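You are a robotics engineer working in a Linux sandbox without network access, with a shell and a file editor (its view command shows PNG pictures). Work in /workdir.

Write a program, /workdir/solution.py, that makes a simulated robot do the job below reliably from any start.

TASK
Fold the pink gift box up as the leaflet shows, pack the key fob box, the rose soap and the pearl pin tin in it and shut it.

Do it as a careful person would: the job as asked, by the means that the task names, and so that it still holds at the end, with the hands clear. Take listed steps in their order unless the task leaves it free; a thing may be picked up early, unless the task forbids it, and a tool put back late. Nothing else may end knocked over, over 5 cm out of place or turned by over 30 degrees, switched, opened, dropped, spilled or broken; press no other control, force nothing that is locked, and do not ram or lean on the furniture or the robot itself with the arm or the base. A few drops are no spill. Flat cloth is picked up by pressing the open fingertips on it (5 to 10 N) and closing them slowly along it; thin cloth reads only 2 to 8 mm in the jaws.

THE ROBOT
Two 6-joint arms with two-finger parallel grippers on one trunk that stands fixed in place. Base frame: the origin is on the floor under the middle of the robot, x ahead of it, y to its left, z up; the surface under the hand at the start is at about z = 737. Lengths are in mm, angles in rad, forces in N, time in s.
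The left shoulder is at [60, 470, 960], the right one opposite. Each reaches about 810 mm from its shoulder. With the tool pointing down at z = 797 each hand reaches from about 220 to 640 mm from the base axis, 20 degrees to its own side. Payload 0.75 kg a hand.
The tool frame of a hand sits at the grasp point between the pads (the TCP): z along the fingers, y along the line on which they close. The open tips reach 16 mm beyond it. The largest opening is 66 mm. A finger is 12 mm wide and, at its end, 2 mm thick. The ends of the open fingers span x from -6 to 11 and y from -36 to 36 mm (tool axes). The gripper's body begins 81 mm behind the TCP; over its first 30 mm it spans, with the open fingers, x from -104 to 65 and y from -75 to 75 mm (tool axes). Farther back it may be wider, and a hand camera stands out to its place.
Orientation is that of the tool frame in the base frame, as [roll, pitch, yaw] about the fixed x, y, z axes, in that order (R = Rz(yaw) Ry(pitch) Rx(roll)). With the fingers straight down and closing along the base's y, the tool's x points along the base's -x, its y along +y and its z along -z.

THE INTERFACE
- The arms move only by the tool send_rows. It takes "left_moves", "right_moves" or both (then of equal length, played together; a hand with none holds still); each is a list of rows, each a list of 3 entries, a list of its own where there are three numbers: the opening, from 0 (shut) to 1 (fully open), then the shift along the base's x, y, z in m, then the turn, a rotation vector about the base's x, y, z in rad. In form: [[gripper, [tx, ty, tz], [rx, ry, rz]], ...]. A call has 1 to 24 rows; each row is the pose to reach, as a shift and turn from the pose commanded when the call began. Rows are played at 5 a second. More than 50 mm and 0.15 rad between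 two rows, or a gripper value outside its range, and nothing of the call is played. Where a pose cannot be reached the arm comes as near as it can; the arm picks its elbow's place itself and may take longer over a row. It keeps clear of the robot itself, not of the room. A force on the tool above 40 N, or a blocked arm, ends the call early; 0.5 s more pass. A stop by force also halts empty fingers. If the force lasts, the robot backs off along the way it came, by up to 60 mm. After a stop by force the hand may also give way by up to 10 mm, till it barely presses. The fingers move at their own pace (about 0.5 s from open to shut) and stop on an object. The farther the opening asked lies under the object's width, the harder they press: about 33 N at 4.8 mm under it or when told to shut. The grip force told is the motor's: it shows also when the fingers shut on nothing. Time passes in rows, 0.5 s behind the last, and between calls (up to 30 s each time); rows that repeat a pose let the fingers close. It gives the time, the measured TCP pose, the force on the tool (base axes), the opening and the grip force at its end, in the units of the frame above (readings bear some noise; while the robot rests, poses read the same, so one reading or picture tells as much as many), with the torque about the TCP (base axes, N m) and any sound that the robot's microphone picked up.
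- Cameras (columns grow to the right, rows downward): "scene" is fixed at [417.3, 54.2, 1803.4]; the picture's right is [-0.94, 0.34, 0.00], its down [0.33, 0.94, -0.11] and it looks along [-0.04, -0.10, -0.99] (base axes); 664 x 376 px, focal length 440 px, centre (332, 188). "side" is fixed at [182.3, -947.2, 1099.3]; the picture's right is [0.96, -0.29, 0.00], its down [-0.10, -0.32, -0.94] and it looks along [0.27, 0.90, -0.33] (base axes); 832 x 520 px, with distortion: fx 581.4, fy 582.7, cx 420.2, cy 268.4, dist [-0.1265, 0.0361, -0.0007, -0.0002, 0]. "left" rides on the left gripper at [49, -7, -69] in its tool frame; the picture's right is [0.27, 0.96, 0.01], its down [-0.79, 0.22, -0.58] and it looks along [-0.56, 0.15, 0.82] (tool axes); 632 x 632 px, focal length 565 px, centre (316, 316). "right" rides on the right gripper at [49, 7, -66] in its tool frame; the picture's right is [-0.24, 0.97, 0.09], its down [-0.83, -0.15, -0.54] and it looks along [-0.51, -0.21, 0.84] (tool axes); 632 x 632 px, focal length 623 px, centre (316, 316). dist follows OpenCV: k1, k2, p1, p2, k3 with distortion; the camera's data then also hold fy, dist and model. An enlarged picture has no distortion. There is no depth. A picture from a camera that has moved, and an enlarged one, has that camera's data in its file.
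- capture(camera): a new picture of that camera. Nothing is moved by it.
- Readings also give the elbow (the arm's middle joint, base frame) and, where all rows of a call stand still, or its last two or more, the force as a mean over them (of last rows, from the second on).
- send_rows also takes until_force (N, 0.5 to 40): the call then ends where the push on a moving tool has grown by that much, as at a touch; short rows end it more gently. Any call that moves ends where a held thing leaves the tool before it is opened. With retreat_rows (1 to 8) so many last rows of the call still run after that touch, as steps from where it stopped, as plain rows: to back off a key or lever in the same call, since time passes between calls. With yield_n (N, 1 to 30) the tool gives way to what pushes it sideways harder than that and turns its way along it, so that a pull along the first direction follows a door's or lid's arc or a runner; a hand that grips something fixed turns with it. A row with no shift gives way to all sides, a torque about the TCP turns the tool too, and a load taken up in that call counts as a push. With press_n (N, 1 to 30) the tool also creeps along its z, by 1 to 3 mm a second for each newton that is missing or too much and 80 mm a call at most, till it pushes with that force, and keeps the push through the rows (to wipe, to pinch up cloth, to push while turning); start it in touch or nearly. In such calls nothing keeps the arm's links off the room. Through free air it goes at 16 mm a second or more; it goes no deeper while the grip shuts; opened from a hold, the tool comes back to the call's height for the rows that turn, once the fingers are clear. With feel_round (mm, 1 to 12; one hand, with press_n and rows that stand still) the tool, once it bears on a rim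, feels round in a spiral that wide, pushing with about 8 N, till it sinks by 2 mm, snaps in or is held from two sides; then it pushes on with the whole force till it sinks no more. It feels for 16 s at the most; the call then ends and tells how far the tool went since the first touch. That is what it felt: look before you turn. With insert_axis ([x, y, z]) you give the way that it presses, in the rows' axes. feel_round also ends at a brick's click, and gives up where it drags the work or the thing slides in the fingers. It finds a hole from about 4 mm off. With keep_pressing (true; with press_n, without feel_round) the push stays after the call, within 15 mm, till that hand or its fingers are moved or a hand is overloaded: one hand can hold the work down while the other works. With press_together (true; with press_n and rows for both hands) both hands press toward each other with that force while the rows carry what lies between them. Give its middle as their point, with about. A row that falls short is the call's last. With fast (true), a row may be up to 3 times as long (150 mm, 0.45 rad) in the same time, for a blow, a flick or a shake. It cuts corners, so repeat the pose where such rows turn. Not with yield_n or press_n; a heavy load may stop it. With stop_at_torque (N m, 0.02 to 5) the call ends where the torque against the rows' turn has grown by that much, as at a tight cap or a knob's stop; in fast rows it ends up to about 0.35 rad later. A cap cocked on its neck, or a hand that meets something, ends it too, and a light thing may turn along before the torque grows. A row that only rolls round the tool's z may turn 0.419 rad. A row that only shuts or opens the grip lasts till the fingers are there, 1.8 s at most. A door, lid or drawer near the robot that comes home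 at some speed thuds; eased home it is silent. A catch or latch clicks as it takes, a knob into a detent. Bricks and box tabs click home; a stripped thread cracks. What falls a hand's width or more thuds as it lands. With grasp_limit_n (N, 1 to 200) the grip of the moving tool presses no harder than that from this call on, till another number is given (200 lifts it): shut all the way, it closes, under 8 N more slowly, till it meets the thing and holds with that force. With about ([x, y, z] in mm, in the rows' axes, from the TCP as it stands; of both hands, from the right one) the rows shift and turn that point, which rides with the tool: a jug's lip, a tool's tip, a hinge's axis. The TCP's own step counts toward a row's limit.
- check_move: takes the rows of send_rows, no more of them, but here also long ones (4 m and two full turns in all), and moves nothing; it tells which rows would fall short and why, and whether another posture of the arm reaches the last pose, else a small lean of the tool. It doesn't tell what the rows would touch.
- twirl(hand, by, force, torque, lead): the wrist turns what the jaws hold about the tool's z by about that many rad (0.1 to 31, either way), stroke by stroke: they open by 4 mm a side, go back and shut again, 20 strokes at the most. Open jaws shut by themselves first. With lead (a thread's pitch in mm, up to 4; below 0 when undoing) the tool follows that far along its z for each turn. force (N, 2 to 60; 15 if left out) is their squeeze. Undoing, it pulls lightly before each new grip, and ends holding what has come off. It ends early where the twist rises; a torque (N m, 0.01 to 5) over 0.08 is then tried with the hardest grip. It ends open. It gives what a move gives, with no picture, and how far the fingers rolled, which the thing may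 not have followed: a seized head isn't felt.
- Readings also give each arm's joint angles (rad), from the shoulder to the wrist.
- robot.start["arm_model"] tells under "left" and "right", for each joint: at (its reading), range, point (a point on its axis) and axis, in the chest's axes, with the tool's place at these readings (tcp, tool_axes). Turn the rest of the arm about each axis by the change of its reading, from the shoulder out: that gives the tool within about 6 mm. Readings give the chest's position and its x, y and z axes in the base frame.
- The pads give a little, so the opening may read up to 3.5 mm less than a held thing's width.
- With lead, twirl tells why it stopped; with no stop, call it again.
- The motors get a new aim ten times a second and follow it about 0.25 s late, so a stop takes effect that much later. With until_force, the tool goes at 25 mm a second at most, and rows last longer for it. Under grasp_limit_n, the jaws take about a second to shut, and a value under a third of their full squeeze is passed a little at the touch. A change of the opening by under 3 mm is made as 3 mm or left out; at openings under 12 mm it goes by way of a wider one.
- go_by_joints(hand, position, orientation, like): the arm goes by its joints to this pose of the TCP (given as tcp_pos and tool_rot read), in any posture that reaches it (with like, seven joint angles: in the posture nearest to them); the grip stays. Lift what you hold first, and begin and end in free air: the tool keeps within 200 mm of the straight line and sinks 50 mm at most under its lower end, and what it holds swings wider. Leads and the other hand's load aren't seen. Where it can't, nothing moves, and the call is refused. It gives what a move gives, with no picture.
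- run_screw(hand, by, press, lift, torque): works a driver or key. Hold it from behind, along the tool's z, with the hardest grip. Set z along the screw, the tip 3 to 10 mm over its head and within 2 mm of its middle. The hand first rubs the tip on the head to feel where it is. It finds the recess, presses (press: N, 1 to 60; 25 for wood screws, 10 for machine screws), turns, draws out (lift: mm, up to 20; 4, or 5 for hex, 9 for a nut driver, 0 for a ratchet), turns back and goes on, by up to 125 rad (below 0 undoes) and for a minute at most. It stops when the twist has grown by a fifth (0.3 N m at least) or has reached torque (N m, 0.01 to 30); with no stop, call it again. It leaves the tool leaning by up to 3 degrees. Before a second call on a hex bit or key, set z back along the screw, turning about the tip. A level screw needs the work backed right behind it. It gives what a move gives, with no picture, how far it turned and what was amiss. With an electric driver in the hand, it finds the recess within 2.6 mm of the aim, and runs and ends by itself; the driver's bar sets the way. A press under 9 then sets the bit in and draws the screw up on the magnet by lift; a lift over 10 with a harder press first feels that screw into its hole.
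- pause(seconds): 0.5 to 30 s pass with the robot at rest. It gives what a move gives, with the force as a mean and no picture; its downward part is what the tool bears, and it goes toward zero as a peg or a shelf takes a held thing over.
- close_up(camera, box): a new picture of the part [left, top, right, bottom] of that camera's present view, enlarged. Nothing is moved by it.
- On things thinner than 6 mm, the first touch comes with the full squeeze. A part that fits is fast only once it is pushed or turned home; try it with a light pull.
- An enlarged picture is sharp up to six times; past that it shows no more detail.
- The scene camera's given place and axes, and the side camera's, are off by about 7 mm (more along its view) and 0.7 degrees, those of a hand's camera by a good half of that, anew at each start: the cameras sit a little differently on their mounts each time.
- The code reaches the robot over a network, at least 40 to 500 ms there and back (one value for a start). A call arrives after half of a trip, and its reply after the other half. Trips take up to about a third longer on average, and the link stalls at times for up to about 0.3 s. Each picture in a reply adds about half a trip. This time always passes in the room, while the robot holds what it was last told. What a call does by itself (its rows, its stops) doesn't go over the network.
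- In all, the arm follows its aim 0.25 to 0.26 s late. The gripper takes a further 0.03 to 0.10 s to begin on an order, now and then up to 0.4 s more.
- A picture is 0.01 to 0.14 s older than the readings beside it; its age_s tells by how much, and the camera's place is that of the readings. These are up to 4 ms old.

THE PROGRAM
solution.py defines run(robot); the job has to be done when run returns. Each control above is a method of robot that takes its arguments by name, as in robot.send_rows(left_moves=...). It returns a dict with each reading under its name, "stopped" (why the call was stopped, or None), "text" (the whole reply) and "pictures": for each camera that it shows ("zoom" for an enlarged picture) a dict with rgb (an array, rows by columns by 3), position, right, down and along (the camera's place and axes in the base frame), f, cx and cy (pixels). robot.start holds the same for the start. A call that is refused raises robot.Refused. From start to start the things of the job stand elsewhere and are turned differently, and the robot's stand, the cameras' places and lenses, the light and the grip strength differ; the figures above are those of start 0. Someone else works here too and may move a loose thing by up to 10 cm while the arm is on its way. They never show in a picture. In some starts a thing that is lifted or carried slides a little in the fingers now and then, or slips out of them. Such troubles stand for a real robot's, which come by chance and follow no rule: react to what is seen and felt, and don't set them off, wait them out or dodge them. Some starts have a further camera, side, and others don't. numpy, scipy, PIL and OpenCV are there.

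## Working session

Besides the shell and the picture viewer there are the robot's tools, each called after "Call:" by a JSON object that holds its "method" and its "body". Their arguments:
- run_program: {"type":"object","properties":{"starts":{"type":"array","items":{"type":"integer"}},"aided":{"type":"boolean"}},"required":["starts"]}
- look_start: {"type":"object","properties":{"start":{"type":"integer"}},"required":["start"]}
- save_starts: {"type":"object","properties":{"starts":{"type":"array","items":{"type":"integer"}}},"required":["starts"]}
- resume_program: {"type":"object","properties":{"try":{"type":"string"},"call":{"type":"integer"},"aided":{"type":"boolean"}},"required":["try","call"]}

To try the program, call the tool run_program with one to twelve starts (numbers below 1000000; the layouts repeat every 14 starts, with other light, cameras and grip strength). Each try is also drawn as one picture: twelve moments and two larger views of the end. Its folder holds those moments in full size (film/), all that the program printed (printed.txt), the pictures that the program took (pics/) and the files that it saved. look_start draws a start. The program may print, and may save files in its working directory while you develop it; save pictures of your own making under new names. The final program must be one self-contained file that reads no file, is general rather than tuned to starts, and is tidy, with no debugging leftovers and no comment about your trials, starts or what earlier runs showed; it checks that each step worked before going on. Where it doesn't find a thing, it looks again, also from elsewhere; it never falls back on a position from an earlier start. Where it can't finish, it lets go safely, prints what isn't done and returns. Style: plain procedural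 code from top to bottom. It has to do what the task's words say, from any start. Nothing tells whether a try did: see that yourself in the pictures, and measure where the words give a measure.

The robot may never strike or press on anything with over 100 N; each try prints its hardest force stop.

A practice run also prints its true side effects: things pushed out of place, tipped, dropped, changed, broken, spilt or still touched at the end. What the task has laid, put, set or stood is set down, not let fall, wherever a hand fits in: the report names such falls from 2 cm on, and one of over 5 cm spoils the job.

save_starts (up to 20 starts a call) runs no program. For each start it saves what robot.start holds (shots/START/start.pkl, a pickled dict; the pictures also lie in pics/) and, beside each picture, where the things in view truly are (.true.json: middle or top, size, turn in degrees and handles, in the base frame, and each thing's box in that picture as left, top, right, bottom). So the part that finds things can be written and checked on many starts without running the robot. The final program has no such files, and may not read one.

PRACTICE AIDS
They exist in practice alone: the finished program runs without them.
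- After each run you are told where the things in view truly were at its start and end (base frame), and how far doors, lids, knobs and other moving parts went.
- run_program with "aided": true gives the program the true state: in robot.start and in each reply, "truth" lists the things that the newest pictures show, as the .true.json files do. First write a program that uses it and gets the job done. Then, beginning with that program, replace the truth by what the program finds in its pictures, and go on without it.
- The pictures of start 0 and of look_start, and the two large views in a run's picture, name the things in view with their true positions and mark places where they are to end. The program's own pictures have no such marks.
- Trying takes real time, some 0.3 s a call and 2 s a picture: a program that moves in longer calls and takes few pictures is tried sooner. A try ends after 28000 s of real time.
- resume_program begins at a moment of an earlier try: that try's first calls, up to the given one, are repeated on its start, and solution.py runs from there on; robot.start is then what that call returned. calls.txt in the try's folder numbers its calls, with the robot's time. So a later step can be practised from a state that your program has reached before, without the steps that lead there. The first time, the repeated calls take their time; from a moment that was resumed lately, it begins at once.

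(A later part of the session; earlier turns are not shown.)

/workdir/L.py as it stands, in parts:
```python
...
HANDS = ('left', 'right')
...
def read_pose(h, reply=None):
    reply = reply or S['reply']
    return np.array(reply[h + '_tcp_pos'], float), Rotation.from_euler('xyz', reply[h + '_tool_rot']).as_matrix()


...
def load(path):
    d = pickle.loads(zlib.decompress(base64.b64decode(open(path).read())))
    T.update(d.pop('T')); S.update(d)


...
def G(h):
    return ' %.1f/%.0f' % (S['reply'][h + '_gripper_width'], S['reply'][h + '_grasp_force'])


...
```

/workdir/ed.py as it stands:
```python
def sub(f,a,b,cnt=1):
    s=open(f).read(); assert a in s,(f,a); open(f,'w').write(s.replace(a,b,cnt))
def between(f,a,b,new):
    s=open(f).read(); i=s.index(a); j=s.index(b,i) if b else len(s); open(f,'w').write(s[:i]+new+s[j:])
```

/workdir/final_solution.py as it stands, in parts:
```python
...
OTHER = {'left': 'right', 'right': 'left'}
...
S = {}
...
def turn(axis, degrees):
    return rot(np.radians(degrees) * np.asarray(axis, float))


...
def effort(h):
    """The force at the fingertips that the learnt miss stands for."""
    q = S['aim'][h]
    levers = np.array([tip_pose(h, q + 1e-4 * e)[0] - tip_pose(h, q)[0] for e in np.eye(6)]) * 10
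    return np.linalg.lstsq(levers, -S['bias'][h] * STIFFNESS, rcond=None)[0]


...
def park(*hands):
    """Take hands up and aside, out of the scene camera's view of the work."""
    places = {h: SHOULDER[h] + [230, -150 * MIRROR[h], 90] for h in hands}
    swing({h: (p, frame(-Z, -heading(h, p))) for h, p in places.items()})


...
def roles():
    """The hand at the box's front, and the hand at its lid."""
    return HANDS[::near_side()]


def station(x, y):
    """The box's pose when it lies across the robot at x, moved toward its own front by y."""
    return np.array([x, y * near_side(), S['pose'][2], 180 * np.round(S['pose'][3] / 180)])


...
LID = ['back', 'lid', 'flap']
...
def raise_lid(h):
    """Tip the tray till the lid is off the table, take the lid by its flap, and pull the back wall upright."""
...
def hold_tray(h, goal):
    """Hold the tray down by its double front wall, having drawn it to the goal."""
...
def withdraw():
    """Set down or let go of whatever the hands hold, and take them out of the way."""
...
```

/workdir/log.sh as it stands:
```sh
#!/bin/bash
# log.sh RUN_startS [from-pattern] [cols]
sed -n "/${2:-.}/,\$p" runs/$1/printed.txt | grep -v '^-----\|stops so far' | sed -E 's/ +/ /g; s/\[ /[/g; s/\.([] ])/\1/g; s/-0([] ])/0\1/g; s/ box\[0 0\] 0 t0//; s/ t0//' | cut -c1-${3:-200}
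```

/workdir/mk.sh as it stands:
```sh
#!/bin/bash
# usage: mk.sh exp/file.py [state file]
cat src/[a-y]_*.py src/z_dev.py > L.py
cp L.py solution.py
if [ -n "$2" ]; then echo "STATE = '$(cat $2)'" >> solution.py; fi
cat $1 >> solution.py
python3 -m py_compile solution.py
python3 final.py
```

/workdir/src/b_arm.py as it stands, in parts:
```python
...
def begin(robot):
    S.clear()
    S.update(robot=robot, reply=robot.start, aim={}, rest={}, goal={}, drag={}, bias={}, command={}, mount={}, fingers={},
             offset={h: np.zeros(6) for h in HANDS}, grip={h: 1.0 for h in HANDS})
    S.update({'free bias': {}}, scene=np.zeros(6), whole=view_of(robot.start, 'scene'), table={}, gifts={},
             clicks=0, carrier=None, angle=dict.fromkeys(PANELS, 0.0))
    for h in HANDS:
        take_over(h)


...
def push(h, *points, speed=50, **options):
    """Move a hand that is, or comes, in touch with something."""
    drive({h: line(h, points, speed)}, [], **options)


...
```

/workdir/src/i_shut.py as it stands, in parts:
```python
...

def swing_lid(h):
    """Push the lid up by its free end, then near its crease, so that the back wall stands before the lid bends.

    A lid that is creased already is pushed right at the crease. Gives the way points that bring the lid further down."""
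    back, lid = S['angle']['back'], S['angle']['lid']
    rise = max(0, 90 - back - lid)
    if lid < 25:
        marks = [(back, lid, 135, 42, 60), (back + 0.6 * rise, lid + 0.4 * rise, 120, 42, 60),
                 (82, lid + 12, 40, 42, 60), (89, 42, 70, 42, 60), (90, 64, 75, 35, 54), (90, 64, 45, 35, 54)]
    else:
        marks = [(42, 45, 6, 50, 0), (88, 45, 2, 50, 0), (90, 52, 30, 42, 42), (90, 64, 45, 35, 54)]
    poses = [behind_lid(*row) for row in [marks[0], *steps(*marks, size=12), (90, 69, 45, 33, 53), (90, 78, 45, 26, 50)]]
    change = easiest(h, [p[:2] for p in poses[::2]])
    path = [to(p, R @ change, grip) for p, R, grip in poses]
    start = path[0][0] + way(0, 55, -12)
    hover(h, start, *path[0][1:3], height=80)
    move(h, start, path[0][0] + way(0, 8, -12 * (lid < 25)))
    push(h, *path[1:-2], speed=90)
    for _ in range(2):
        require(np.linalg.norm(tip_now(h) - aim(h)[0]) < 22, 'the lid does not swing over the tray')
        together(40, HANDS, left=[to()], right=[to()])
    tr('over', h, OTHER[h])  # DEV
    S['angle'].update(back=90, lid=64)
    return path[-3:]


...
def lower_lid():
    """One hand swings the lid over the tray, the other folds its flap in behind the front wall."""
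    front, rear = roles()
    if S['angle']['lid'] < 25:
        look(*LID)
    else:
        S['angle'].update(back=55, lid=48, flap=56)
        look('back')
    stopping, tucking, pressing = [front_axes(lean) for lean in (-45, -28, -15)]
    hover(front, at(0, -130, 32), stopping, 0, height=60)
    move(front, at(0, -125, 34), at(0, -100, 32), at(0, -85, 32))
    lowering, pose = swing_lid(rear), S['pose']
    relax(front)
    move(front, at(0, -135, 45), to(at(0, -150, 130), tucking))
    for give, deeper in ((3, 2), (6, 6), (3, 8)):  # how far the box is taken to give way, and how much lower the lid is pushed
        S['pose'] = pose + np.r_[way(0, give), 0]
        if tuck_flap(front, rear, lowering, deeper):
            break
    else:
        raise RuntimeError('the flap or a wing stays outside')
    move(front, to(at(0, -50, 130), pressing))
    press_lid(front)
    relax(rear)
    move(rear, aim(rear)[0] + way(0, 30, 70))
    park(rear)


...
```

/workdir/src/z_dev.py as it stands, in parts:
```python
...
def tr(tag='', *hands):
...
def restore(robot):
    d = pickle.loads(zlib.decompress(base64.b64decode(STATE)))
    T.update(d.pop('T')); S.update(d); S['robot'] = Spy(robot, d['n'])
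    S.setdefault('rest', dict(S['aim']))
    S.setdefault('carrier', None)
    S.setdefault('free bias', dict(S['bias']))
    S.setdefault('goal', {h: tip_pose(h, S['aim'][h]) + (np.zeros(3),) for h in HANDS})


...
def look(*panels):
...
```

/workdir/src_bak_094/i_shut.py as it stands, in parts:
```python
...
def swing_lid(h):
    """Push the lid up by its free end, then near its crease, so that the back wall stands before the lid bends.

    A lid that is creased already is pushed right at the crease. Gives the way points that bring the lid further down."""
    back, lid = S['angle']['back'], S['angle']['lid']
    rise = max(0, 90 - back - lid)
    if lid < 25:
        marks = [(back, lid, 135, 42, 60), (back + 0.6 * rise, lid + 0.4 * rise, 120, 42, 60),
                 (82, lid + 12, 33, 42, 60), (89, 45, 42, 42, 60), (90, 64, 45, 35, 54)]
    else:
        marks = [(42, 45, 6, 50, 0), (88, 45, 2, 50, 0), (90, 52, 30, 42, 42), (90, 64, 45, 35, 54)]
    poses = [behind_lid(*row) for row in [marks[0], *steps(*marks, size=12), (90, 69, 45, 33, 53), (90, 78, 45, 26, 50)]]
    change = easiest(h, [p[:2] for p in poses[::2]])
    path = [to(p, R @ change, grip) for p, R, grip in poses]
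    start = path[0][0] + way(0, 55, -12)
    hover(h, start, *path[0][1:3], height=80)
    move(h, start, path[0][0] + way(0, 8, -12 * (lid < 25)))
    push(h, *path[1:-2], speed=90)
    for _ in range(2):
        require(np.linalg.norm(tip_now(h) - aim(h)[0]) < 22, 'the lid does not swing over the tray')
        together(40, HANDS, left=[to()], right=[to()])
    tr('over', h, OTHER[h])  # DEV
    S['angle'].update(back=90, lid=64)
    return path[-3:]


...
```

Call:
{"method": "resume_program", "body": {"try": "095_start51", "call": 496, "aided": true}}

```text
start 51: the program ran to its end; ended at 979 s after 6 calls; force stops 0; side effects: order box front is still touched; order box back is still touched; order box lid is still touched; picture: runs/097_start51/film.png
truly, at the start (base frame, mm): pink gift box middle [404.0, -90.0, 733.0], turned 17.0 degrees; key fob box middle [476.0, 358.0, 741.0], turned -176.0 degrees; pink gift box inside top [404.0, -88.0, 735.0], turned 17.0 degrees; rose soap middle [387.0, 352.0, 742.0], turned -89.0 degrees; pearl pin tin middle [265.0, 401.0, 741.0], turned 35.0 degrees; pink gift box back wall middle [372.0, 13.0, 733.0], turned to -0.0 degrees (shut 90.0, open 0.0); pink gift box left side middle [296.0, -124.0, 733.0], turned to -0.0 degrees (shut 90.0, open 0.0); pink gift box left back ear middle [264.0, -21.0, 733.0], turned to 0.0 degrees (shut 90.0, open 0.0); pink gift box front wall middle [437.0, -193.0, 733.0], turned to -0.0 degrees (shut 90.0, open 0.0); pink gift box lid middle [341.0, 112.0, 733.0], turned to 0.0 degrees (shut 90.0, open 0.0); pink gift box right side middle [512.0, -56.0, 733.0], turned to -0.0 degrees (shut 90.0, open 0.0); pink gift box right back ear middle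 [480.0, 47.0, 733.0], turned to 0.0 degrees (shut 90.0, open 0.0); pink gift box left front ear middle [329.0, -226.0, 733.0], turned to -0.0 degrees (shut 90.0, open 0.0); pink gift box left lid wing middle [242.0, 84.0, 733.0], turned to 0.0 degrees (shut 90.0, open 0.0); pink gift box lid flap middle [311.0, 205.0, 733.0], turned to 0.0 degrees (shut 90.0, open 0.0); pink gift box right lid wing middle [438.0, 146.0, 733.0], turned to 0.0 degrees (shut 90.0, open 0.0)
truly, at the end (base frame, mm): pink gift box middle [357.0, 4.0, 734.0], turned -1.0 degrees; key fob box middle [391.0, 10.0, 745.0], turned 89.0 degrees; pink gift box inside top [357.0, 5.0, 735.0], turned -1.0 degrees; rose soap middle [312.0, -19.0, 746.0], turned 180.0 degrees; pearl pin tin middle [326.0, 48.0, 745.0], turned -35.0 degrees; pink gift box front wall middle [356.0, -78.0, 760.0], turned to 90.5 degrees (shut 90.0, open 0.0); pink gift box inner wall middle [356.0, -71.0, 762.0], turned to 102.2 degrees (shut 90.0, open 0.0); pink gift box wall top middle [356.0, -75.0, 787.0], turned to 76.9 degrees (shut 90.0, open 0.0); pink gift box back wall middle [358.0, 85.0, 761.0], turned to 90.5 degrees (shut 90.0, open 0.0); pink gift box right back ear middle [415.0, 80.0, 762.0], turned to 91.3 degrees (shut 90.0, open 0.0); pink gift box left back ear middle [300.0, 82.0, 762.0], turned to 91.2 degrees (shut 90.0, open 0.0); pink gift box lid middle [357.0, 36.0, 847.0], turned to 38.0 degrees (shut 90.0, open 0.0); pink gift box right side middle [444.0, 2.0, 761.0], turned to 88.8 degrees (shut 90.0, open 0.0); pink gift box right lid wing middle [439.0, 17.0, 837.0], turned to 91.0 degrees (shut 90.0, open 0.0); pink gift box left side middle [270.0, 4.0, 761.0], turned to 88.6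 degrees (shut 90.0, open 0.0); pink gift box lid flap middle [356.0, -34.0, 903.0], turned to 60.4 degrees (shut 90.0, open 0.0)
truly, parts that move: pink gift box back wall turns from 90 (shut) to 0 (open) degrees: -0 at the start, -0 to 90.5 on the way, 90.5 at the end; pink gift box left side turns from 90 (shut) to 0 (open) degrees: -0 at the start, -0 to 88.7 on the way, 88.6 at the end; pink gift box left back ear turns from 90 (shut) to 0 (open) degrees: 0 at the start, 0 to 91.2 on the way, 91.2 at the end; pink gift box front wall turns from 90 (shut) to 0 (open) degrees: -0 at the start, -0 to 90.5 on the way, 90.5 at the end; pink gift box lid turns from 90 (shut) to 0 (open) degrees: 0 at the start, 0 to 66 on the way, 38 at the end; pink gift box right side turns from 90 (shut) to 0 (open) degrees: -0 at the start, -0 to 89.3 on the way, 88.8 at the end; pink gift box right back ear turns from 90 (shut) to 0 (open) degrees: 0 at the start, 0 to 91.3 on the way, 91.3 at the end; pink gift box left front ear turns from 90 (shut) to 0 (open) degrees: -0 at the start, -0 to -0 on the way, -0 at the end
[497] LOOK [351  15  -1] moved [ 0 -0 -1] err [ 2  1 -1] bw -4(~14)
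[502] END the lid does not swing over the tray Lbe=91 Rbe=91 in=102 bw=90 lid=38 box[  8. -14.] 0 t0 | l [15.  90.6 42.5] e[ 15.   26.1 -18.4] F[-4. 15.  4.] | r [ 12.9 -98.7  26.7] e[ 12.9 -13.7  -5.3] F[ -1. -10.   4.]
```

```bash
cd /workdir; python3 - <<'E'
from ed import *
f='src/i_shut.py'
sub(f,'(82, lid + 12, 40, 42, 60), (89, 42, 70, 42, 60), (90, 64, 75, 35, 54), (90, 64, 45, 35, 54)]','(82, lid + 12, 36, 42, 60), (89, 45, 46, 42, 60), (90, 64, 45, 35, 54)]',1)
sub(f,'def swing_lid(h):','def swing_lid(h, fresh):',1)
sub(f,'A lid that is creased already is pushed right at the crease. Gives the way points that bring the lid further down.','A lid that has been down before is pushed right at the crease. Gives the way points that bring it further down.',1)
sub(f,'    if lid < 25:\n','    if fresh:\n',1)
sub(f,'-12 * (lid < 25)','-12 * fresh',1)
sub(f,'(88, 45, 2, 50, 0), (90, 52, 30, 42, 42)','(88, 45, 2, 50, 0), (88, 30, 22, 46, 20), (90, 52, 36, 42, 42)',1)
sub(f,'''    tr('over', h, OTHER[h])  # DEV
    S['angle'].update(back=90, lid=64)
''','''    tr('over', h, OTHER[h])  # DEV
''',1)
sub(f,'''    push(h, *path[1:-2], speed=90)
''','''    push(h, *path[1:-2], speed=90)
    S['angle'].update(back=90, lid=64)
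    S['swung'] = True
''',1)
sub(f,"""    if S['angle']['lid'] < 25:
        look(*LID)
    else:
        S['angle'].update(back=55, lid=48, flap=56)
        look('back')
""","""    if S['swung']:
        S['angle'].update(back=55, lid=48, flap=56)
        look('back')
    else:
        look(*LID)
""",1)
sub(f,'swing_lid(rear)',"swing_lid(rear, not S['swung'])",1)
sub('src/b_arm.py','clicks=0, carrier=None,','clicks=0, carrier=None, swung=False,',1)
sub('src/z_dev.py',"    S.setdefault('carrier', None)\n","    S.setdefault('carrier', None); S.setdefault('swung', False)\n",1)
E
cat > exp/m2.py <<'E'


def run(robot):
    restore(robot)
    global tuck_flap
    def tuck_flap(*a): raise KeyError()
    for k in range(3):
        try: lower_lid()
        except Exception as e: tr('END %s' % e)
        withdraw()
    print(' ' * 3000, '.')
E
./mk.sh exp/m2.py runs/095_start51/tin.state; ./log.sh 095_start51 "SAVED front" 150 | sed '/SAVED lid/q'
```

```text
SAVED front call 346
[347] LOOK [377 3 4] moved [0 -2 1] err [1 1 -1] bw -0(-0) lid 0(-0)
[354] LOOK [359 -41 0] moved [-1 -1 0] err [1 0 0]
[361] pinch 1.8/33 bw=-2 lid=12 box[-1 -1] -1 t2 | l [4.2 266.9 131.7] e[4.2 2.8 -2.4] F[0 0 3]
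[365] up lid=63 flap=-8 box[2 0] -2 t3 | l [9.1 56 212.6] e[9.1 6.4 -17.2] F[5 -13 0]
[369] LOOK [358 -41 0] moved [0 0 -1] err [1 1 0] bw 19(15) lid 28(32)
[376] LOOK [353 19 0] moved [1 1 0] err [1 1 0]
[384] twisted 7.0/33 bw=15 lid=21 Rw=158 flap=-11 box[-3 -1] 1 t2 | l [46.9 224 107.9] e[-2.2 10.1 -2.5] F[2 -2 2]
[390] LOOK [352 19 0] moved [0 0 0] err [2 1 0] bw 17(15) lid 29(~30) Rw 93(91)
[397] twisted 7.5/33 lid=19 Lw=148 Rw=91 flap=-22 box[1 -8] 2 | l [-60 215.5 102.8] e[-10.9 -3.1 -1.8] F[-4 7 2]
[404] LOOK [356 11 2] moved [4 -7 1] err [1 1 -1] bw 13(14) lid 25(~26) Lw 86(~85)
[407] pinch 1.8/33 lid=27 Lw=85 flap=0 box[-1 -1] 1 | l [-2.2 269.2 117.9] e[-2.2 0.6 -2.5] F[-2 0 2]
[409] flap 2.2/33 lid=18 flap=111 box[-2 2] 1 t2 | l [0.6 246.4 115.4] e[0.6 4.3 -4.1] F[-2 1 -1]
[413] LOOK [356 14 0] moved [0 3 -1] err [1 0 -1] bw 12(14) lid 32(~31) flap 60(~60)
[420] LOOK [353 16 0] moved [-3 4 0] err [1 0 0]
SAVED lid call 423
```

Call:
{"method": "resume_program", "body": {"try": "095_start51", "call": 496, "aided": true}}

```text
start 51: the program ran to its end; ended at 1081 s after 49 calls; force stops 1, the hardest at 46 N; side effects: none; picture: runs/098_start51/film.png
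truly, at the start (base frame, mm): pink gift box middle [404.0, -90.0, 733.0], turned 17.0 degrees; key fob box middle [476.0, 358.0, 741.0], turned -176.0 degrees; pink gift box inside top [404.0, -88.0, 735.0], turned 17.0 degrees; rose soap middle [387.0, 352.0, 742.0], turned -89.0 degrees; pearl pin tin middle [265.0, 401.0, 741.0], turned 35.0 degrees; pink gift box back wall middle [372.0, 13.0, 733.0], turned to -0.0 degrees (shut 90.0, open 0.0); pink gift box left side middle [296.0, -124.0, 733.0], turned to -0.0 degrees (shut 90.0, open 0.0); pink gift box left back ear middle [264.0, -21.0, 733.0], turned to 0.0 degrees (shut 90.0, open 0.0); pink gift box front wall middle [437.0, -193.0, 733.0], turned to -0.0 degrees (shut 90.0, open 0.0); pink gift box lid middle [341.0, 112.0, 733.0], turned to 0.0 degrees (shut 90.0, open 0.0); pink gift box right side middle [512.0, -56.0, 733.0], turned to -0.0 degrees (shut 90.0, open 0.0); pink gift box right back ear middle [480.0, 47.0, 733.0], turned to 0.0 degrees (shut 90.0, open 0.0); pink gift box left front ear middle [329.0, -226.0, 733.0], turned to -0.0 degrees (shut 90.0, open 0.0); pink gift box left lid wing middle [242.0, 84.0, 733.0], turned to 0.0 degrees (shut 90.0, open 0.0); pink gift box lid flap middle [311.0, 205.0, 733.0], turned to 0.0 degrees (shut 90.0, open 0.0); pink gift box right lid wing middle [438.0, 146.0, 733.0], turned to 0.0 degrees (shut 90.0, open 0.0)
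truly, at the end (base frame, mm): pink gift box middle [387.0, 93.0, 733.0], turned -14.0 degrees; key fob box middle [419.0, 85.0, 744.0], turned 75.0 degrees; pink gift box inside top [387.0, 94.0, 735.0], turned -14.0 degrees; rose soap middle [334.0, 76.0, 745.0], turned 166.0 degrees; pearl pin tin middle [363.0, 136.0, 744.0], turned -49.0 degrees; grey plug middle [340.0, -465.0, 738.0], turned 1.0 degrees; pink gift box lid flap middle [441.0, 306.0, 887.0], turned to 60.0 degrees (shut 90.0, open 0.0); pink gift box left lid wing middle [345.0, 275.0, 822.0], turned to 82.1 degrees (shut 90.0, open 0.0)
truly, parts that move: pink gift box back wall turns from 90 (shut) to 0 (open) degrees: -0 at the start, -0 to 40.4 on the way, 15 at the end; pink gift box left side turns from 90 (shut) to 0 (open) degrees: -0 at the start, -0 to 88.6 on the way, 88.5 at the end; pink gift box left back ear turns from 90 (shut) to 0 (open) degrees: 0 at the start, 0 to 87.7 on the way, 81.4 at the end; pink gift box front wall turns from 90 (shut) to 0 (open) degrees: -0 at the start, -0 to 90.5 on the way, 89.6 at the end; pink gift box lid turns from 90 (shut) to 0 (open) degrees: 0 at the start, 0 to 77 on the way, 36.4 at the end; pink gift box right side turns from 90 (shut) to 0 (open) degrees: -0 at the start, -0 to 89.3 on the way, 88.9 at the end; pink gift box right back ear turns from 90 (shut) to 0 (open) degrees: 0 at the start, 0 to 90 on the way, 83 at the end; pink gift box left front ear turns from 90 (shut) to 0 (open) degrees: -0 at the start, -0 to -0 on the way, -0 at the end
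                                                                                                                                                                                                                                                                                                                                                                                                                                                                                                                                                                                                                                                                                                                                                                                                                                                                                                                                                                                                                                                                                                                                                                                                                                                                                                                                                                                                                                                                                                                                                                                                                                                                                                                                                                                                                                                                                                                                                                                                                                                                                                                                                                                                                                                                                                                                                                                                                                                                                                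                                                                                                  .
```

```bash
cd /workdir; cp final_solution.py solution.py; ./log.sh 098_start51 . 175; sed -n 1,58p src/g_lid.py; for f in runs/0[89]*/printed.txt; do grep -B8 "SAVED lid" $f | grep "LOOK.*flap" | sed -E 's/.*(bw .*) flap.*/\1/' ; done | tr '\n' ';'; ls runs/098_start51/pics | grep png; cut -d' ' -f1,2,4 runs/098_start51/calls.txt | tail -49 | head -16 | tr '\n' ';'
```

```text
[497] LOOK [351 15 0] moved [0 -1 0] err [2 0 0] bw 12(~14) lid 32(~31) flap 59(60)
 [503] stopped in row 2 (left hand): the force on the tool passed its limit at 46 N (the readings are from after the stop); the commanded pose is now the measured one
[504] END stopped in row 2 (left hand): the force on the tool passed its limit at 46 N (the readings are from after the stop); the commanded pose is now the measured one Lbe=8
[514] LOOK [366 38 -8] moved [15 23 -8] err [2 0 0] bw 16(~15) lid 32(~35) flap 60(60)
 [519] stopped in row 20 (left hand): the arm was blocked; the commanded pose is now the measured one
[520] END stopped in row 20 (left hand): the arm was blocked; the commanded pose is now the measured one bw=37 lid=76 box[8 -3] -4
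[530] LOOK [378 62 -10] moved [12 24 -2] err [3 0 -1] bw 14(~15) lid 36(~36) flap 59(60)
[535] END the lid does not swing over the tray Rbe=90 Lw=82 box[7 -10] -2
 [536] stopped in row 1 (left hand): the arm was blocked; the commanded pose is now the measured one
Withdrawing the left hand: stopped in row 1 (left hand): the arm was blocked; the commanded pose is now the measured one
 .

# ---------------------------------------------------------------- the lid

LID = ['back', 'lid', 'flap']
WINGS = [('wing', 1), ('wing', -1)]


def lid_pose(back, lid, flap, r):
    """Pose of fingers that hold the lid's flap from its free edge, r from its crease."""
    y, z = [81.7, 1.5] + polar(52.9, back) + polar(152.6, back + lid) + polar(r, back + lid + flap)
    return at(0, y, z), frame(-way(0, *polar(1, back + lid + flap)), way(1, 0))


def steps(*marks, size=8):
    """Rows of angles that lead through the marks in small steps."""
    return [row for a, b in zip(marks, marks[1:]) for row in np.linspace(a, b, 2 + int(np.abs(np.subtract(a, b)).max() / size))[1:]]


def carry_flap(h, change, *marks):
    push(h, *[to(p, R @ change) for p, R in [lid_pose(*m, 20) for m in steps(*marks)]], speed=120, rest=8)


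def raise_lid(h):
    """Tip the tray till the lid is off the table, take the lid by its flap, and pull the back wall upright."""
    tip, R = aim(OTHER[h])
    push(OTHER[h], to(tip + 6 * Z, turn(way(1, 0), 16) @ R))
    change = easiest(h, [lid_pose(*m, 20) for m in steps((14, 0, 21), (35, 0, 0), (98, 0, 0), size=15)])
    leaning = lid_pose(35, 0, 0, 20)[1] @ change

    def beneath(angle, r):
        return at(0, *([81.7, 1.5] + polar(r, angle) + polar(OPENING / 2, 125)))
    hover(h, beneath(10, 285), leaning, 1, height=60)
    move(h, beneath(10, 285))
    move(h, beneath(13, 225))
    push(OTHER[h], to(tip, R), to(force=-12 * Z))
    push(h, *[beneath(angle, 225) for angle in (20, 27, 35)], speed=100)
    push(h, to(lid_pose(36, 0, 0, 20)[0], grip=0), rest=4, speed=100)
    tr('pinch' + G(h), h)  # DEV
    carry_flap(h, change, (36, 0, 0), (98, 0, 0))
    for _ in range(2):
        insist(h, lid_pose(98, 0, 0, 25)[0])
    tr('up', h)  # DEV
    relax(h)
    carry_flap(h, change, (98, 0, 0), (42, 12, 0))
    let_go(h, 1, 60)
    S['angle'].update(back=35, lid=8)


def wing_frame(sx, back, lid, s=117):
    """A point of a wing's crease, and the directions along the lid, outward, and to the lid's inside."""
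    along = way(0, *polar(1, back + lid))
    return at(82.1 * sx, *([81.7, 1.5] + polar(52.9, back))) + s * along, along, way(sx, 0), way(0, *polar(1, back + lid + 90))


def twist_wing(h, sx):
    """Pinch a wing from the lid's free end and twist it right over to the lid's inside."""
    hinge, along, out, inward = wing_frame(sx, S['angle']['back'], S['angle']['lid'], 123)
    spokes = [polar(1, a) @ [out, inward] for a in np.linspace(max(0, S['angle']['wing', sx]), 180, 22)]
bw 37(37) lid 9(6);bw 30(31) lid 8(6);bw 27(27) lid -1(-1);bw 30(28) lid 13(~13);bw 37(38) lid 2(2);bw 38(40) lid 3(0);bw 35(37) lid 11(7);bw 36(39) lid 4(0);bw 38(38) lid -1(-0);bw 40(40) lid 2(0);bw 36(33) lid 4(8);bw 36(38) lid -3(-8);bw 37(39) lid 7(2);bw 39(40) lid 3(0);bw 30(28) lid 15(16);bw 24(24) lid 21(20);bw 36(30) lid 9(~14);bw 36(38) lid 4(-0);bw 34(32) lid 1(2);bw 36(35) lid 11(11);bw 42(40) lid -3(0);bw 31(30) lid 18(~19);bw 38(36) lid 0(4);bw 36(36) lid 5(3);bw 35(41) lid 9(0);bw 28(30) lid 22(~19);bw 37(39) lid 5(0);bw 37(40) lid 6(0);bw 12(14) lid 32(~31);bw 37(40) lid 5(0);bw 39(40) lid 2(0);550_zoom.png
551_zoom.png
568_zoom.png
585_zoom.png
497 962.8 close_up;498 967.9 send_rows;499 969.7 send_rows;500 973.1 send_rows;501 975.1 send_rows;502 979.7 send_rows;503 980.6 send_rows;504 981.9 send_rows;505 984.5 send_rows;506 985.7 send_rows;507 989.9 send_rows;508 991.5 send_rows;509 994.0 send_rows;510 995.4 send_rows;511 999.8 send_rows;512 1001.4 send_rows;
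```

```bash
cd /workdir; python3 - <<'E'
from ed import *
f='src/i_shut.py'
sub(f,'(82, lid + 12, 36, 42, 60), (89, 45, 46, 42, 60)','(82, lid + 12, 33, 42, 60), (89, 45, 42, 42, 60)',1)
sub(f,'def swing_lid(h, fresh):','def swing_lid(h):',1)
sub(f,'A lid that has been down before is pushed right at the crease. Gives the way points that bring it further down.','A lid that is creased already is pushed right at the crease. Gives the way points that bring the lid further down.',1)
sub(f,'    if fresh:\n','    if lid < 22:\n',1)
sub(f,'-12 * fresh','-12 * (lid < 22)',1)
sub(f,"swing_lid(rear, not S['swung'])",'swing_lid(rear)',1)
E
./mk.sh exp/m2.py runs/095_start51/tin.state; for d in runs/08[4-9]* runs/09[15]*; do ./log.sh $(basename $d) . 120 | grep -A1 "\] up " | tr '\n' ' ' | sed -E 's/\[[0-9]+\] LOOK.*bw/bw/; s/^\[[0-9]+\] up//; s/box.*\| / /' | awk -v d=${d:5} 'NF{print d,$0}'; done | awk 'NR%3==0 || /lid (1[3-9]|[23][0-9])\(/' ; ./log.sh 095_start51 "SAVED sides" 190 | sed '/SAVED front/q' | grep -o "[LR]be[= ][-0-9(~)]*" | tail -5 | tr '\n' ' '
```

```text
084_start19   r [0.5 46.7 221.6] e[0.5 -2.9 -8.1] F[-5 -10 5] bw 35(37) lid 7(4) 
084_start32  lid=14  r [-2.9 54.2 215.7] e[-2.9 4.6 -14 ] F[-7 -12 3] bw 36(37) lid 6(3) 
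087_start28  lid=36 flap=-8  r [4.5 45.6 221.4] e[4.5 -4 -8.4] F[-3 -6 1] bw 33(28) lid 17(22) 
087_start37  lid=49 flap=-7  l [7 54 216.3] e[7 4.4 -13.5] F[5 -11 1] bw 29(24) lid 20(25) 
089_start27  lid=16 flap=-5  r [1.3 47.3 221.1] e[1.3 -2.3 -8.7] F[-5 -13 5] bw 35(37) lid 9(6) 
089_start43  lid=8  r [-0.3 50 231.9] e[-0.3 0.4 2.2] F[6 11 -4] bw 37(39) lid 3(-0) 
091_start100006  lid=41 flap=-8  r [0.4 49 218.6] e[0.4 -0.6 -11.2] F[-6 -9 3] bw 34(29) lid 14(18) 
091_start28  lid=21 flap=-5  r [4.9 44 218.8] e[4.9 -5.6 -10.9] F[-4 -12 4] bw 37(36) lid 9(10) 
091_start400002  lid=33 flap=-7  r [8.4 48.2 222 ] e[8.4 -1.5 -7.7] F[-1 5 -3] bw 34(30) lid 16(20) 
091_start500005  lid=8 flap=-2  l [-0.7 48.2 232 ] e[-0.7 -1.4 2.2] F[-5 10 -4] bw 35(37) lid 3(-0) 
095_start51  lid=63 flap=-8  l [9.1 56 212.6] e[9.1 6.4 -17.2] F[5 -13 0] bw 19(15) lid 28(32) 
095_start53   r [4.3 46.6 225.7] e[4.3 -3 -4.1] F[1 2 -1] bw 35(39) lid 7(1) 
Lbe=151 Rbe=83 Rbe 82(~83) Lbe 80(~82) Lbe=82 
```

Call:
{"method": "resume_program", "body": {"try": "095_start51", "call": 496, "aided": true}}

```text
start 51: the program ran to its end; ended at 1083 s after 51 calls; force stops 0; side effects: none; picture: runs/099_start51/film.png
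truly, at the start (base frame, mm): pink gift box middle [404.0, -90.0, 733.0], turned 17.0 degrees; key fob box middle [476.0, 358.0, 741.0], turned -176.0 degrees; pink gift box inside top [404.0, -88.0, 735.0], turned 17.0 degrees; rose soap middle [387.0, 352.0, 742.0], turned -89.0 degrees; pearl pin tin middle [265.0, 401.0, 741.0], turned 35.0 degrees; pink gift box back wall middle [372.0, 13.0, 733.0], turned to -0.0 degrees (shut 90.0, open 0.0); pink gift box left side middle [296.0, -124.0, 733.0], turned to -0.0 degrees (shut 90.0, open 0.0); pink gift box left back ear middle [264.0, -21.0, 733.0], turned to 0.0 degrees (shut 90.0, open 0.0); pink gift box front wall middle [437.0, -193.0, 733.0], turned to -0.0 degrees (shut 90.0, open 0.0); pink gift box lid middle [341.0, 112.0, 733.0], turned to 0.0 degrees (shut 90.0, open 0.0); pink gift box right side middle [512.0, -56.0, 733.0], turned to -0.0 degrees (shut 90.0, open 0.0); pink gift box right back ear middle [480.0, 47.0, 733.0], turned to 0.0 degrees (shut 90.0, open 0.0); pink gift box left front ear middle [329.0, -226.0, 733.0], turned to -0.0 degrees (shut 90.0, open 0.0); pink gift box left lid wing middle [242.0, 84.0, 733.0], turned to 0.0 degrees (shut 90.0, open 0.0); pink gift box lid flap middle [311.0, 205.0, 733.0], turned to 0.0 degrees (shut 90.0, open 0.0); pink gift box right lid wing middle [438.0, 146.0, 733.0], turned to 0.0 degrees (shut 90.0, open 0.0)
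truly, at the end (base frame, mm): pink gift box middle [345.0, 39.0, 733.0], turned 3.0 degrees; key fob box middle [378.0, 47.0, 744.0], turned 92.0 degrees; pink gift box inside top [345.0, 41.0, 735.0], turned 3.0 degrees; rose soap middle [301.0, 14.0, 745.0], turned -176.0 degrees; pearl pin tin middle [312.0, 79.0, 744.0], turned -34.0 degrees; grey plug middle [340.0, -465.0, 738.0], turned 1.0 degrees
truly, parts that move: pink gift box back wall turns from 90 (shut) to 0 (open) degrees: -0 at the start, -0 to 90.6 on the way, 62.8 at the end; pink gift box left side turns from 90 (shut) to 0 (open) degrees: -0 at the start, -0 to 88.6 on the way, 88.6 at the end; pink gift box left back ear turns from 90 (shut) to 0 (open) degrees: 0 at the start, 0 to 91.9 on the way, 87.3 at the end; pink gift box front wall turns from 90 (shut) to 0 (open) degrees: -0 at the start, -0 to 90.5 on the way, 89.6 at the end; pink gift box lid turns from 90 (shut) to 0 (open) degrees: 0 at the start, 0 to 65 on the way, 45 at the end; pink gift box right side turns from 90 (shut) to 0 (open) degrees: -0 at the start, -0 to 89.3 on the way, 88.8 at the end; pink gift box right back ear turns from 90 (shut) to 0 (open) degrees: 0 at the start, 0 to 92.1 on the way, 87.4 at the end; pink gift box left front ear turns from 90 (shut) to 0 (open) degrees: -0 at the start, -0 to -0 on the way, -0 at the end
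                                                                                                                                                                                                                                                                                                                                                                                                                                                                                                                                                                                                                                                                                                                                                                                                                                                                                                                                                                                                                                                                                                                                                                                                                                                                                                                                                                                                                                                                                                                                                                                                                                                                                                                                                                                                                                                                                                                                                                                                                                                                                                                                                                                                                                                                                                                                                                                                                                                                                                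                                                                                                  .
```

```bash
cd /workdir; cp final_solution.py solution.py; ./log.sh 099_start51 . 175
```

```text
[497] LOOK [351 15 0] moved [0 -1 0] err [2 0 0] bw 12(~14) lid 32(~31) flap 59(60)
[502] END the lid does not swing over the tray Lbe=92 Rbe=92 in=102 bw=91 lid=43 box[12 -14] -1
[512] LOOK [347 46 4] moved [-4 31 4] err [1 9 -2] bw 31(~39)
[519] over Rbe=90 lid=63 Lw=87 box[0 -2] 1 | l [2.4 65 60.1] e[2.4 0.6 -0.8] F[0 2 4] | r [1.4 -86.8 31.3] e[1.4 -1.8 -0.7] F[-3 -5 1]
[520] END box[0 -5] 1
[530] LOOK [349 41 3] moved [2 -8 -1] err [2 0 -1] bw 39(~62)
[537] over box[-2 -1] 0 | l [4.2 66.1 60.2] e[4.2 1.6 -0.7] F[-2 4 3] | r [0.5 -85.8 31.3] e[0.5 -0.8 -0.7] F[-3 -3 1]
[538] END box[-2 -4] 0
 .
```

```bash
cd /workdir; cat > exp/m3.py <<'E'


plain_drive = drive
def drive(paths, *a, **k):
    plain_drive(paths, *a, **k)
    h = roles()[1]
    if h in paths and S['grip'][h] == 0:
        S['robot'].capture(camera='side'); tr('drive' + G(h) + str(effort(h) @ turn(Z, S['pose'][3])) + str(np.degrees(S['bias'][h])), h)


def run(robot):
    restore(robot)
    front, rear = roles()
    look('back', 'lid')
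    hold_tray(front, station(360, 40))
    raise_lid(rear)
    park(rear)
    look('back', 'lid')
    print(' ' * 3000, '.')
E
./mk.sh exp/m3.py runs/095_start51/front.state
```

```text
(no output)
```

Call:
{"method": "resume_program", "body": {"try": "095_start51", "call": 346, "aided": true}}

```text
start 51: the program ran to its end; ended at 707 s after 28 calls; force stops 0; side effects: order box front is still touched; order box inner is still touched; picture: runs/100_start51/film.png
truly, at the start (base frame, mm): pink gift box middle [404.0, -90.0, 733.0], turned 17.0 degrees; key fob box middle [476.0, 358.0, 741.0], turned -176.0 degrees; pink gift box inside top [404.0, -88.0, 735.0], turned 17.0 degrees; rose soap middle [387.0, 352.0, 742.0], turned -89.0 degrees; pearl pin tin middle [265.0, 401.0, 741.0], turned 35.0 degrees; pink gift box back wall middle [372.0, 13.0, 733.0], turned to -0.0 degrees (shut 90.0, open 0.0); pink gift box left side middle [296.0, -124.0, 733.0], turned to -0.0 degrees (shut 90.0, open 0.0); pink gift box left back ear middle [264.0, -21.0, 733.0], turned to 0.0 degrees (shut 90.0, open 0.0); pink gift box front wall middle [437.0, -193.0, 733.0], turned to -0.0 degrees (shut 90.0, open 0.0); pink gift box lid middle [341.0, 112.0, 733.0], turned to 0.0 degrees (shut 90.0, open 0.0); pink gift box right side middle [512.0, -56.0, 733.0], turned to -0.0 degrees (shut 90.0, open 0.0); pink gift box right back ear middle [480.0, 47.0, 733.0], turned to 0.0 degrees (shut 90.0, open 0.0); pink gift box left front ear middle [329.0, -226.0, 733.0], turned to -0.0 degrees (shut 90.0, open 0.0); pink gift box left lid wing middle [242.0, 84.0, 733.0], turned to 0.0 degrees (shut 90.0, open 0.0); pink gift box lid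 flap middle [311.0, 205.0, 733.0], turned to 0.0 degrees (shut 90.0, open 0.0); pink gift box right lid wing middle [438.0, 146.0, 733.0], turned to 0.0 degrees (shut 90.0, open 0.0)
truly, at the end (base frame, mm): pink gift box middle [356.0, -39.0, 734.0], turned 0.0 degrees; key fob box middle [479.0, 419.0, 741.0], turned -176.0 degrees; pink gift box inside top [356.0, -37.0, 735.0], turned 0.0 degrees; rose soap middle [404.0, 399.0, 742.0], turned -90.0 degrees; pearl pin tin middle [265.0, 401.0, 741.0], turned 35.0 degrees; pink gift box inner wall middle [356.0, -114.0, 762.0], turned to 102.2 degrees (shut 90.0, open 0.0); pink gift box front wall middle [356.0, -121.0, 760.0], turned to 89.7 degrees (shut 90.0, open 0.0); pink gift box wall top middle [356.0, -117.0, 787.0], turned to 78.2 degrees (shut 90.0, open 0.0); pink gift box right side middle [443.0, -39.0, 760.0], turned to 89.5 degrees (shut 90.0, open 0.0); pink gift box left side middle [269.0, -38.0, 760.0], turned to 88.9 degrees (shut 90.0, open 0.0); pink gift box right back ear middle [414.0, 42.0, 761.0], turned to 83.3 degrees (shut 90.0, open 0.0); pink gift box left back ear middle [298.0, 44.0, 761.0], turned to 81.7 degrees (shut 90.0, open 0.0); pink gift box back wall middle [356.0, 69.0, 736.0], turned to 4.4 degrees (shut 90.0, open 0.0); pink gift box lid middle [357.0, 153.0, 789.0], turned to 37.0 degrees (shut 90.0, open 0.0); pink gift box right lid wing middle [459.0, 155.0, 791.0], turned to 0.1 degrees (shut 90.0, open 0.0); pink gift box left lid wing middle [254.0, 156.0, 791.0], turned to 0.1 degrees (shut 90.0, open 0.0)
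truly, parts that move: pink gift box back wall turns from 90 (shut) to 0 (open) degrees: -0 at the start, -5.6 to 4.4 on the way, 4.4 at the end; pink gift box left side turns from 90 (shut) to 0 (open) degrees: -0 at the start, -0 to 156.9 on the way, 88.9 at the end; pink gift box left back ear turns from 90 (shut) to 0 (open) degrees: 0 at the start, -56.2 to 151.1 on the way, 81.7 at the end; pink gift box front wall turns from 90 (shut) to 0 (open) degrees: -0 at the start, -3 to 90.6 on the way, 89.7 at the end; pink gift box lid turns from 90 (shut) to 0 (open) degrees: 0 at the start, -0.7 to 85 on the way, 37 at the end; pink gift box right side turns from 90 (shut) to 0 (open) degrees: -0 at the start, -0 to 162.9 on the way, 89.5 at the end; pink gift box right back ear turns from 90 (shut) to 0 (open) degrees: 0 at the start, -77.2 to 155 on the way, 83.3 at the end; pink gift box left front ear turns from 90 (shut) to 0 (open) degrees: -0 at the start, -56 to 151.7 on the way, 89.6 at the end
                                                                                                                                                                                                                                                                                                                                                                                                                                                                                                                                                                                                                                                                                                                                                                                                                                                                                                                                                                                                                                                                                                                                                                                                                                                                                                                                                                                                                                  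                                                                                                                                                                                                                                                                                                                                                                                                                                                                                                                                                                                                                                                                                                                                                                                                                                                                                                                                                                                                                                                                                                                                                                .
```

```bash
cd /workdir; cp final_solution.py solution.py; ./log.sh 100_start51 . 200
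```

```text
[347] LOOK [377 3 4] moved [0 -2 1] err [1 1 -1] bw -1(-0) lid 0(-0)
[354] LOOK [359 -42 0] moved [-1 -2 0] err [1 0 0]
[362] drive 0.0/23[24.2 -18.9 -40.8][2 -3.3 0.2 1.1 -2.6 2.9] top=78 in=102 lid=21 flap=3 box[-1 1] 0 t2 | l [3.9 265.9 130.6] e[3.9 1.8 -3.5] F[1 0 2]
[362] pinch 0.0/23 box[-1 1] 0 t2 | l [3.9 265.9 130.6] e[3.9 1.8 -3.5] F[1 0 2]
[365] drive 0.0/23[14.1 -8.4 -22.5][2 -3.3 0.2 1.1 -2.6 2.9] lid=85 box[-1 0] 0 t2 | l [21.9 67.5 209.6] e[21.9 17.1 -15.2] F[-5 10 -2]
[367] drive 0.0/24[-24.5 40.4 -0.8][0.5 1.6 -5.7 -1.2 2.8 -1.1] box[-1 0] 0 t2 | l [22.2 66.9 213.8] e[22.2 17.3 -16 ] F[-4 11 -3]
[369] drive 0.0/23[-34 54.2 11 ][0.4 3.6 -6.8 -1.4 4.1 -1.8] bw=4 lid=37 box[-1 0] 0 t1 | l [0.7 52.1 213.5] e[0.7 2.5 -16.3] F[5 -13 1]
[369] up box[-1 0] 0 t1 | l [0.7 52.1 213.5] e[0.7 2.5 -16.3] F[5 -13 1]
[371] drive 0.0/23[29.9 -22.4 -39.2][2 -3.3 0.2 1.1 -2.6 2.9] box[-1 0] 0 | l [2.5 227.5 163.9] e[2.5 5.1 -12.6] F[4 -4 -2]
[374] LOOK [359 -41 0] moved [0 0 0] err [1 1 0] bw 10(4) lid 32(37)
 .
```

```bash
cd /workdir; for d in runs/08[79]* runs/09[15]*; do ./log.sh $(basename $d) . 120 | grep -B1 "\] up " | tr '\n' ' ' | sed -E 's/\[[0-9]+\] //g; s/box[^|]*\| [lr] \[[^]]*\]//g; s/F\[[^]]*\]//g' | awk -v d=${d:5} 'NF{print d,$0}'; done; grep -n "'flap'" src/e_track.py src/c_see.py | head -3; grep -n "def fold_ears" -A22 src/f_fold.py
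```

```text
087_start25 pinch 1.9/31 lid=12  e[-1.4 1.6 -2.3]  up  e[1.1 -0.8 -5 ]  
087_start27 pinch 1.8/33 bw=-2 lid=12 flap=-2  e[-2.7 3.2 -0.7]  up lid=10  e[1.9 -4.1 0.3]  
087_start28 pinch 1.8/33 lid=10 flap=-3  e[-1.3 1.1 -1.3]  up lid=36 flap=-8  e[4.5 -4 -8.4]  
087_start37 pinch 1.9/27 lid=10  e[4.2 3.2 -0.3]  up lid=49 flap=-7  e[7 4.4 -13.5]  
089_start25 pinch 1.9/31 lid=12  e[-3 2.7 -0.7]  up lid=36 flap=-7  e[2.2 -2 -9.9]  
089_start27 pinch 1.8/33 lid=11 flap=-2  e[-2.4 1.8 -0.5]  up lid=16 flap=-5  e[1.3 -2.3 -8.7]  
089_start28 pinch 1.8/33 lid=11 flap=-3  e[-2.5 2.3 0 ]  up lid=31 flap=-7  e[3.2 -3.8 -10.9]  
089_start37 pinch 1.9/27 top=81 in=100 bw=-2 lid=11 flap=-2  e[1.7 2.1 -1.7]  up lid=25 flap=-5  e[1.7 -1.7 -7 ]  
089_start43 pinch 1.7/34 bw=-2 lid=10 flap=-2  e[-3.2 3.7 0.5]  up lid=8  e[-0.3 0.4 2.2]  
091_start100006 pinch 1.9/29 lid=10  e[-2.8 3.2 -0.2]  up lid=41 flap=-8  e[0.4 -0.6 -11.2]  
091_start200009 pinch 1.9/28 bw=-2 lid=11 flap=-2  e[-1.8 1 -0.6]  up lid=19 flap=-5  e[6.1 -4.2 -8.4]  
091_start28 pinch 1.8/33 bw=-2 lid=11 flap=-3  e[-0.7 -0.8 0.5]  up lid=21 flap=-5  e[4.9 -5.6 -10.9]  
091_start300012 pinch 1.9/33 lid=11 flap=-4  e[-3.1 1.8 1.1]  up lid=8  e[0.9 -1.9 1.9]  
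091_start400002 pinch 2.1/25 lid=11  e[1.7 1.6 -3.3]  up lid=33 flap=-7  e[8.4 -1.5 -7.7]  
091_start500005 pinch 2.0/23 bw=-2 lid=11  e[1.7 3.7 -0.4]  up lid=8 flap=-2  e[-0.7 -1.4 2.2]  
091_start600008 pinch 2.0/28 lid=9  e[-5.1 1.3 2.3]  up flap=-4  e[0.1 -4.3 -2.3]  
095_start51 pinch 1.8/33 bw=-2 lid=12  e[4.2 2.8 -2.4]  up lid=63 flap=-8  e[9.1 6.4 -17.2]  
095_start53 pinch 2.0/31 bw=-2 lid=12 flap=-3  e[-1.2 -0.7 1.3]  up  e[4.3 -3 -4.1]  
095_start54 pinch 2.0/31 lid=11 flap=-3  e[-3.6 0.4 1.1]  up  e[0.3 -3.7 -5.4]  
src/e_track.py:15:              'flap': ('lid', Y, 287.2, strip(77.5, 287.2, 333.5, 66))}
293:def fold_ears():
294-    """Twist the ears that do not yet stand across the tray."""
295-    look(*SIDES, *EARS)
296-    for angle in (162, 172):
297-        for h, sy, y in zip(roles(), (-1, 1), (118, -120)):
298-            if ears := under(78, ('ear', 1, sy), ('ear', -1, sy)):
299-                hold_box(OTHER[h], y, 9, station(365, -5), 25)
300-                for ear in ears:
301-                    fold_ear(h, ear, angle)
302-                let_go(OTHER[h], 1)
303-                park(*HANDS)
304-                look(*SIDES, *EARS)
305-    require(not under(74, *EARS), 'an ear does not stay in')
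306-
307-
308-def on_wall(angle, r):
309-    """The point of the front wall that lies r from its crease."""
310-    return [-81.6, 1.5] + polar(r, 180 - angle)
311-
312-
313-def lift_front(h):
314-    """Crease the inner wall and lift the front wall by it, so that a finger fits under that."""
315-    raise_flap(h, 'inner', at(0, -141.2), 51.3)
```

```bash
cd /workdir; cat > t17.py <<'E'
from L import *
import sys
for run in sys.argv[1:]:
    for st in 'cal lifted ears front lid tin'.split():
        load('runs/%s/%s.state'%(run,st))
        print(run,st,*[str(np.degrees(S['bias'][h]))+str((S['command'][h][0]-read_pose(h)[0]).round()) for h in HANDS])
E
python3 t17.py 095_start51 091_start100006 | sed -E 's/ +/ /g'; grep -c "out of reach" runs/095_start51/printed.txt; grep "stopped" runs/095_start51/printed.txt | cut -c1-90
```

```text
095_start51 cal [-0.3 -0.4 -0.4 0.1 0.3 -0.2][1. 0. 6.] [-0.2 -0.4 -0.5 0.3 0.2 -0.1][-1. 0. 5.]
095_start51 lifted [ 1.8 -0.5 -1.8 -1. 1.2 1.4][-7. 4. -8.] [ 0.4 0.3 -1.8 0.4 1.8 0.4][-5. -3. -3.]
095_start51 ears [ 1.7 -0.4 -2.2 -0.8 1.9 1.5][-8. 4. -6.] [ 0.6 0.4 -1.8 0.5 1.5 0.5][-7. -3. -1.]
095_start51 front [ 1.8 -0.5 -2.4 -0.4 2.3 1. ][-7. 4. -8.] [ 0.3 -0.4 -1.3 -0.8 1.1 1.6][ -7. -6. -13.]
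095_start51 lid [ 1.9 -0.8 -1.9 -0.8 1.1 2.2][-7. 4. -7.] [ 0.6 0.2 -2. 0.2 1.8 0.6][-6. -3. -3.]
095_start51 tin [ 1.8 -0.9 -1.4 -0.9 1.6 2. ][-3. 6. -1.] [ 0.6 0.2 -2. 0.2 1.8 0.6][-6. -3. -3.]
091_start100006 cal [ 0.1 -0.4 -0.1 0.2 0.1 -0.1][-1. 2. 8.] [-0.1 -0.5 -0.5 0.4 0.3 -0.3][-0. -1. 5.]
091_start100006 lifted [ 0.1 -0.4 -0.1 -0.2 0.2 0.1][-1. 0. 4.] [-0.2 -0.3 -0.6 0.4 0.8 -0.2][-1. -1. 1.]
091_start100006 ears [-0.1 -0.7 0.3 0. -0.2 0.1][-1. 1. 5.] [-0.1 -0.4 -0.7 0.5 0.8 -0.3][-2. -0. 0.]
091_start100006 front [ 0. -0.3 0.5 0.7 -0.2 -0.5][ -4. 6. -10.] [ 0.8 0.3 -1.8 0.8 1.6 0.7][-7. -5. -2.]
091_start100006 lid [ 0.3 -0.4 -1.6 0.6 1.1 0.1][-5. 2. -7.] [ 0.7 0.6 -2.5 0.4 2.4 0.7][-6. -4. -4.]
091_start100006 tin [ 0.5 -0.6 -1.9 0.6 1.5 0.8][-5. 6. -3.] [ 0.7 0.6 -2.5 0.4 2.4 0.7][-5. -4. -4.]
0
   [172] stopped in row 4 (left hand): the held thing left the tool; the commanded pose is
```

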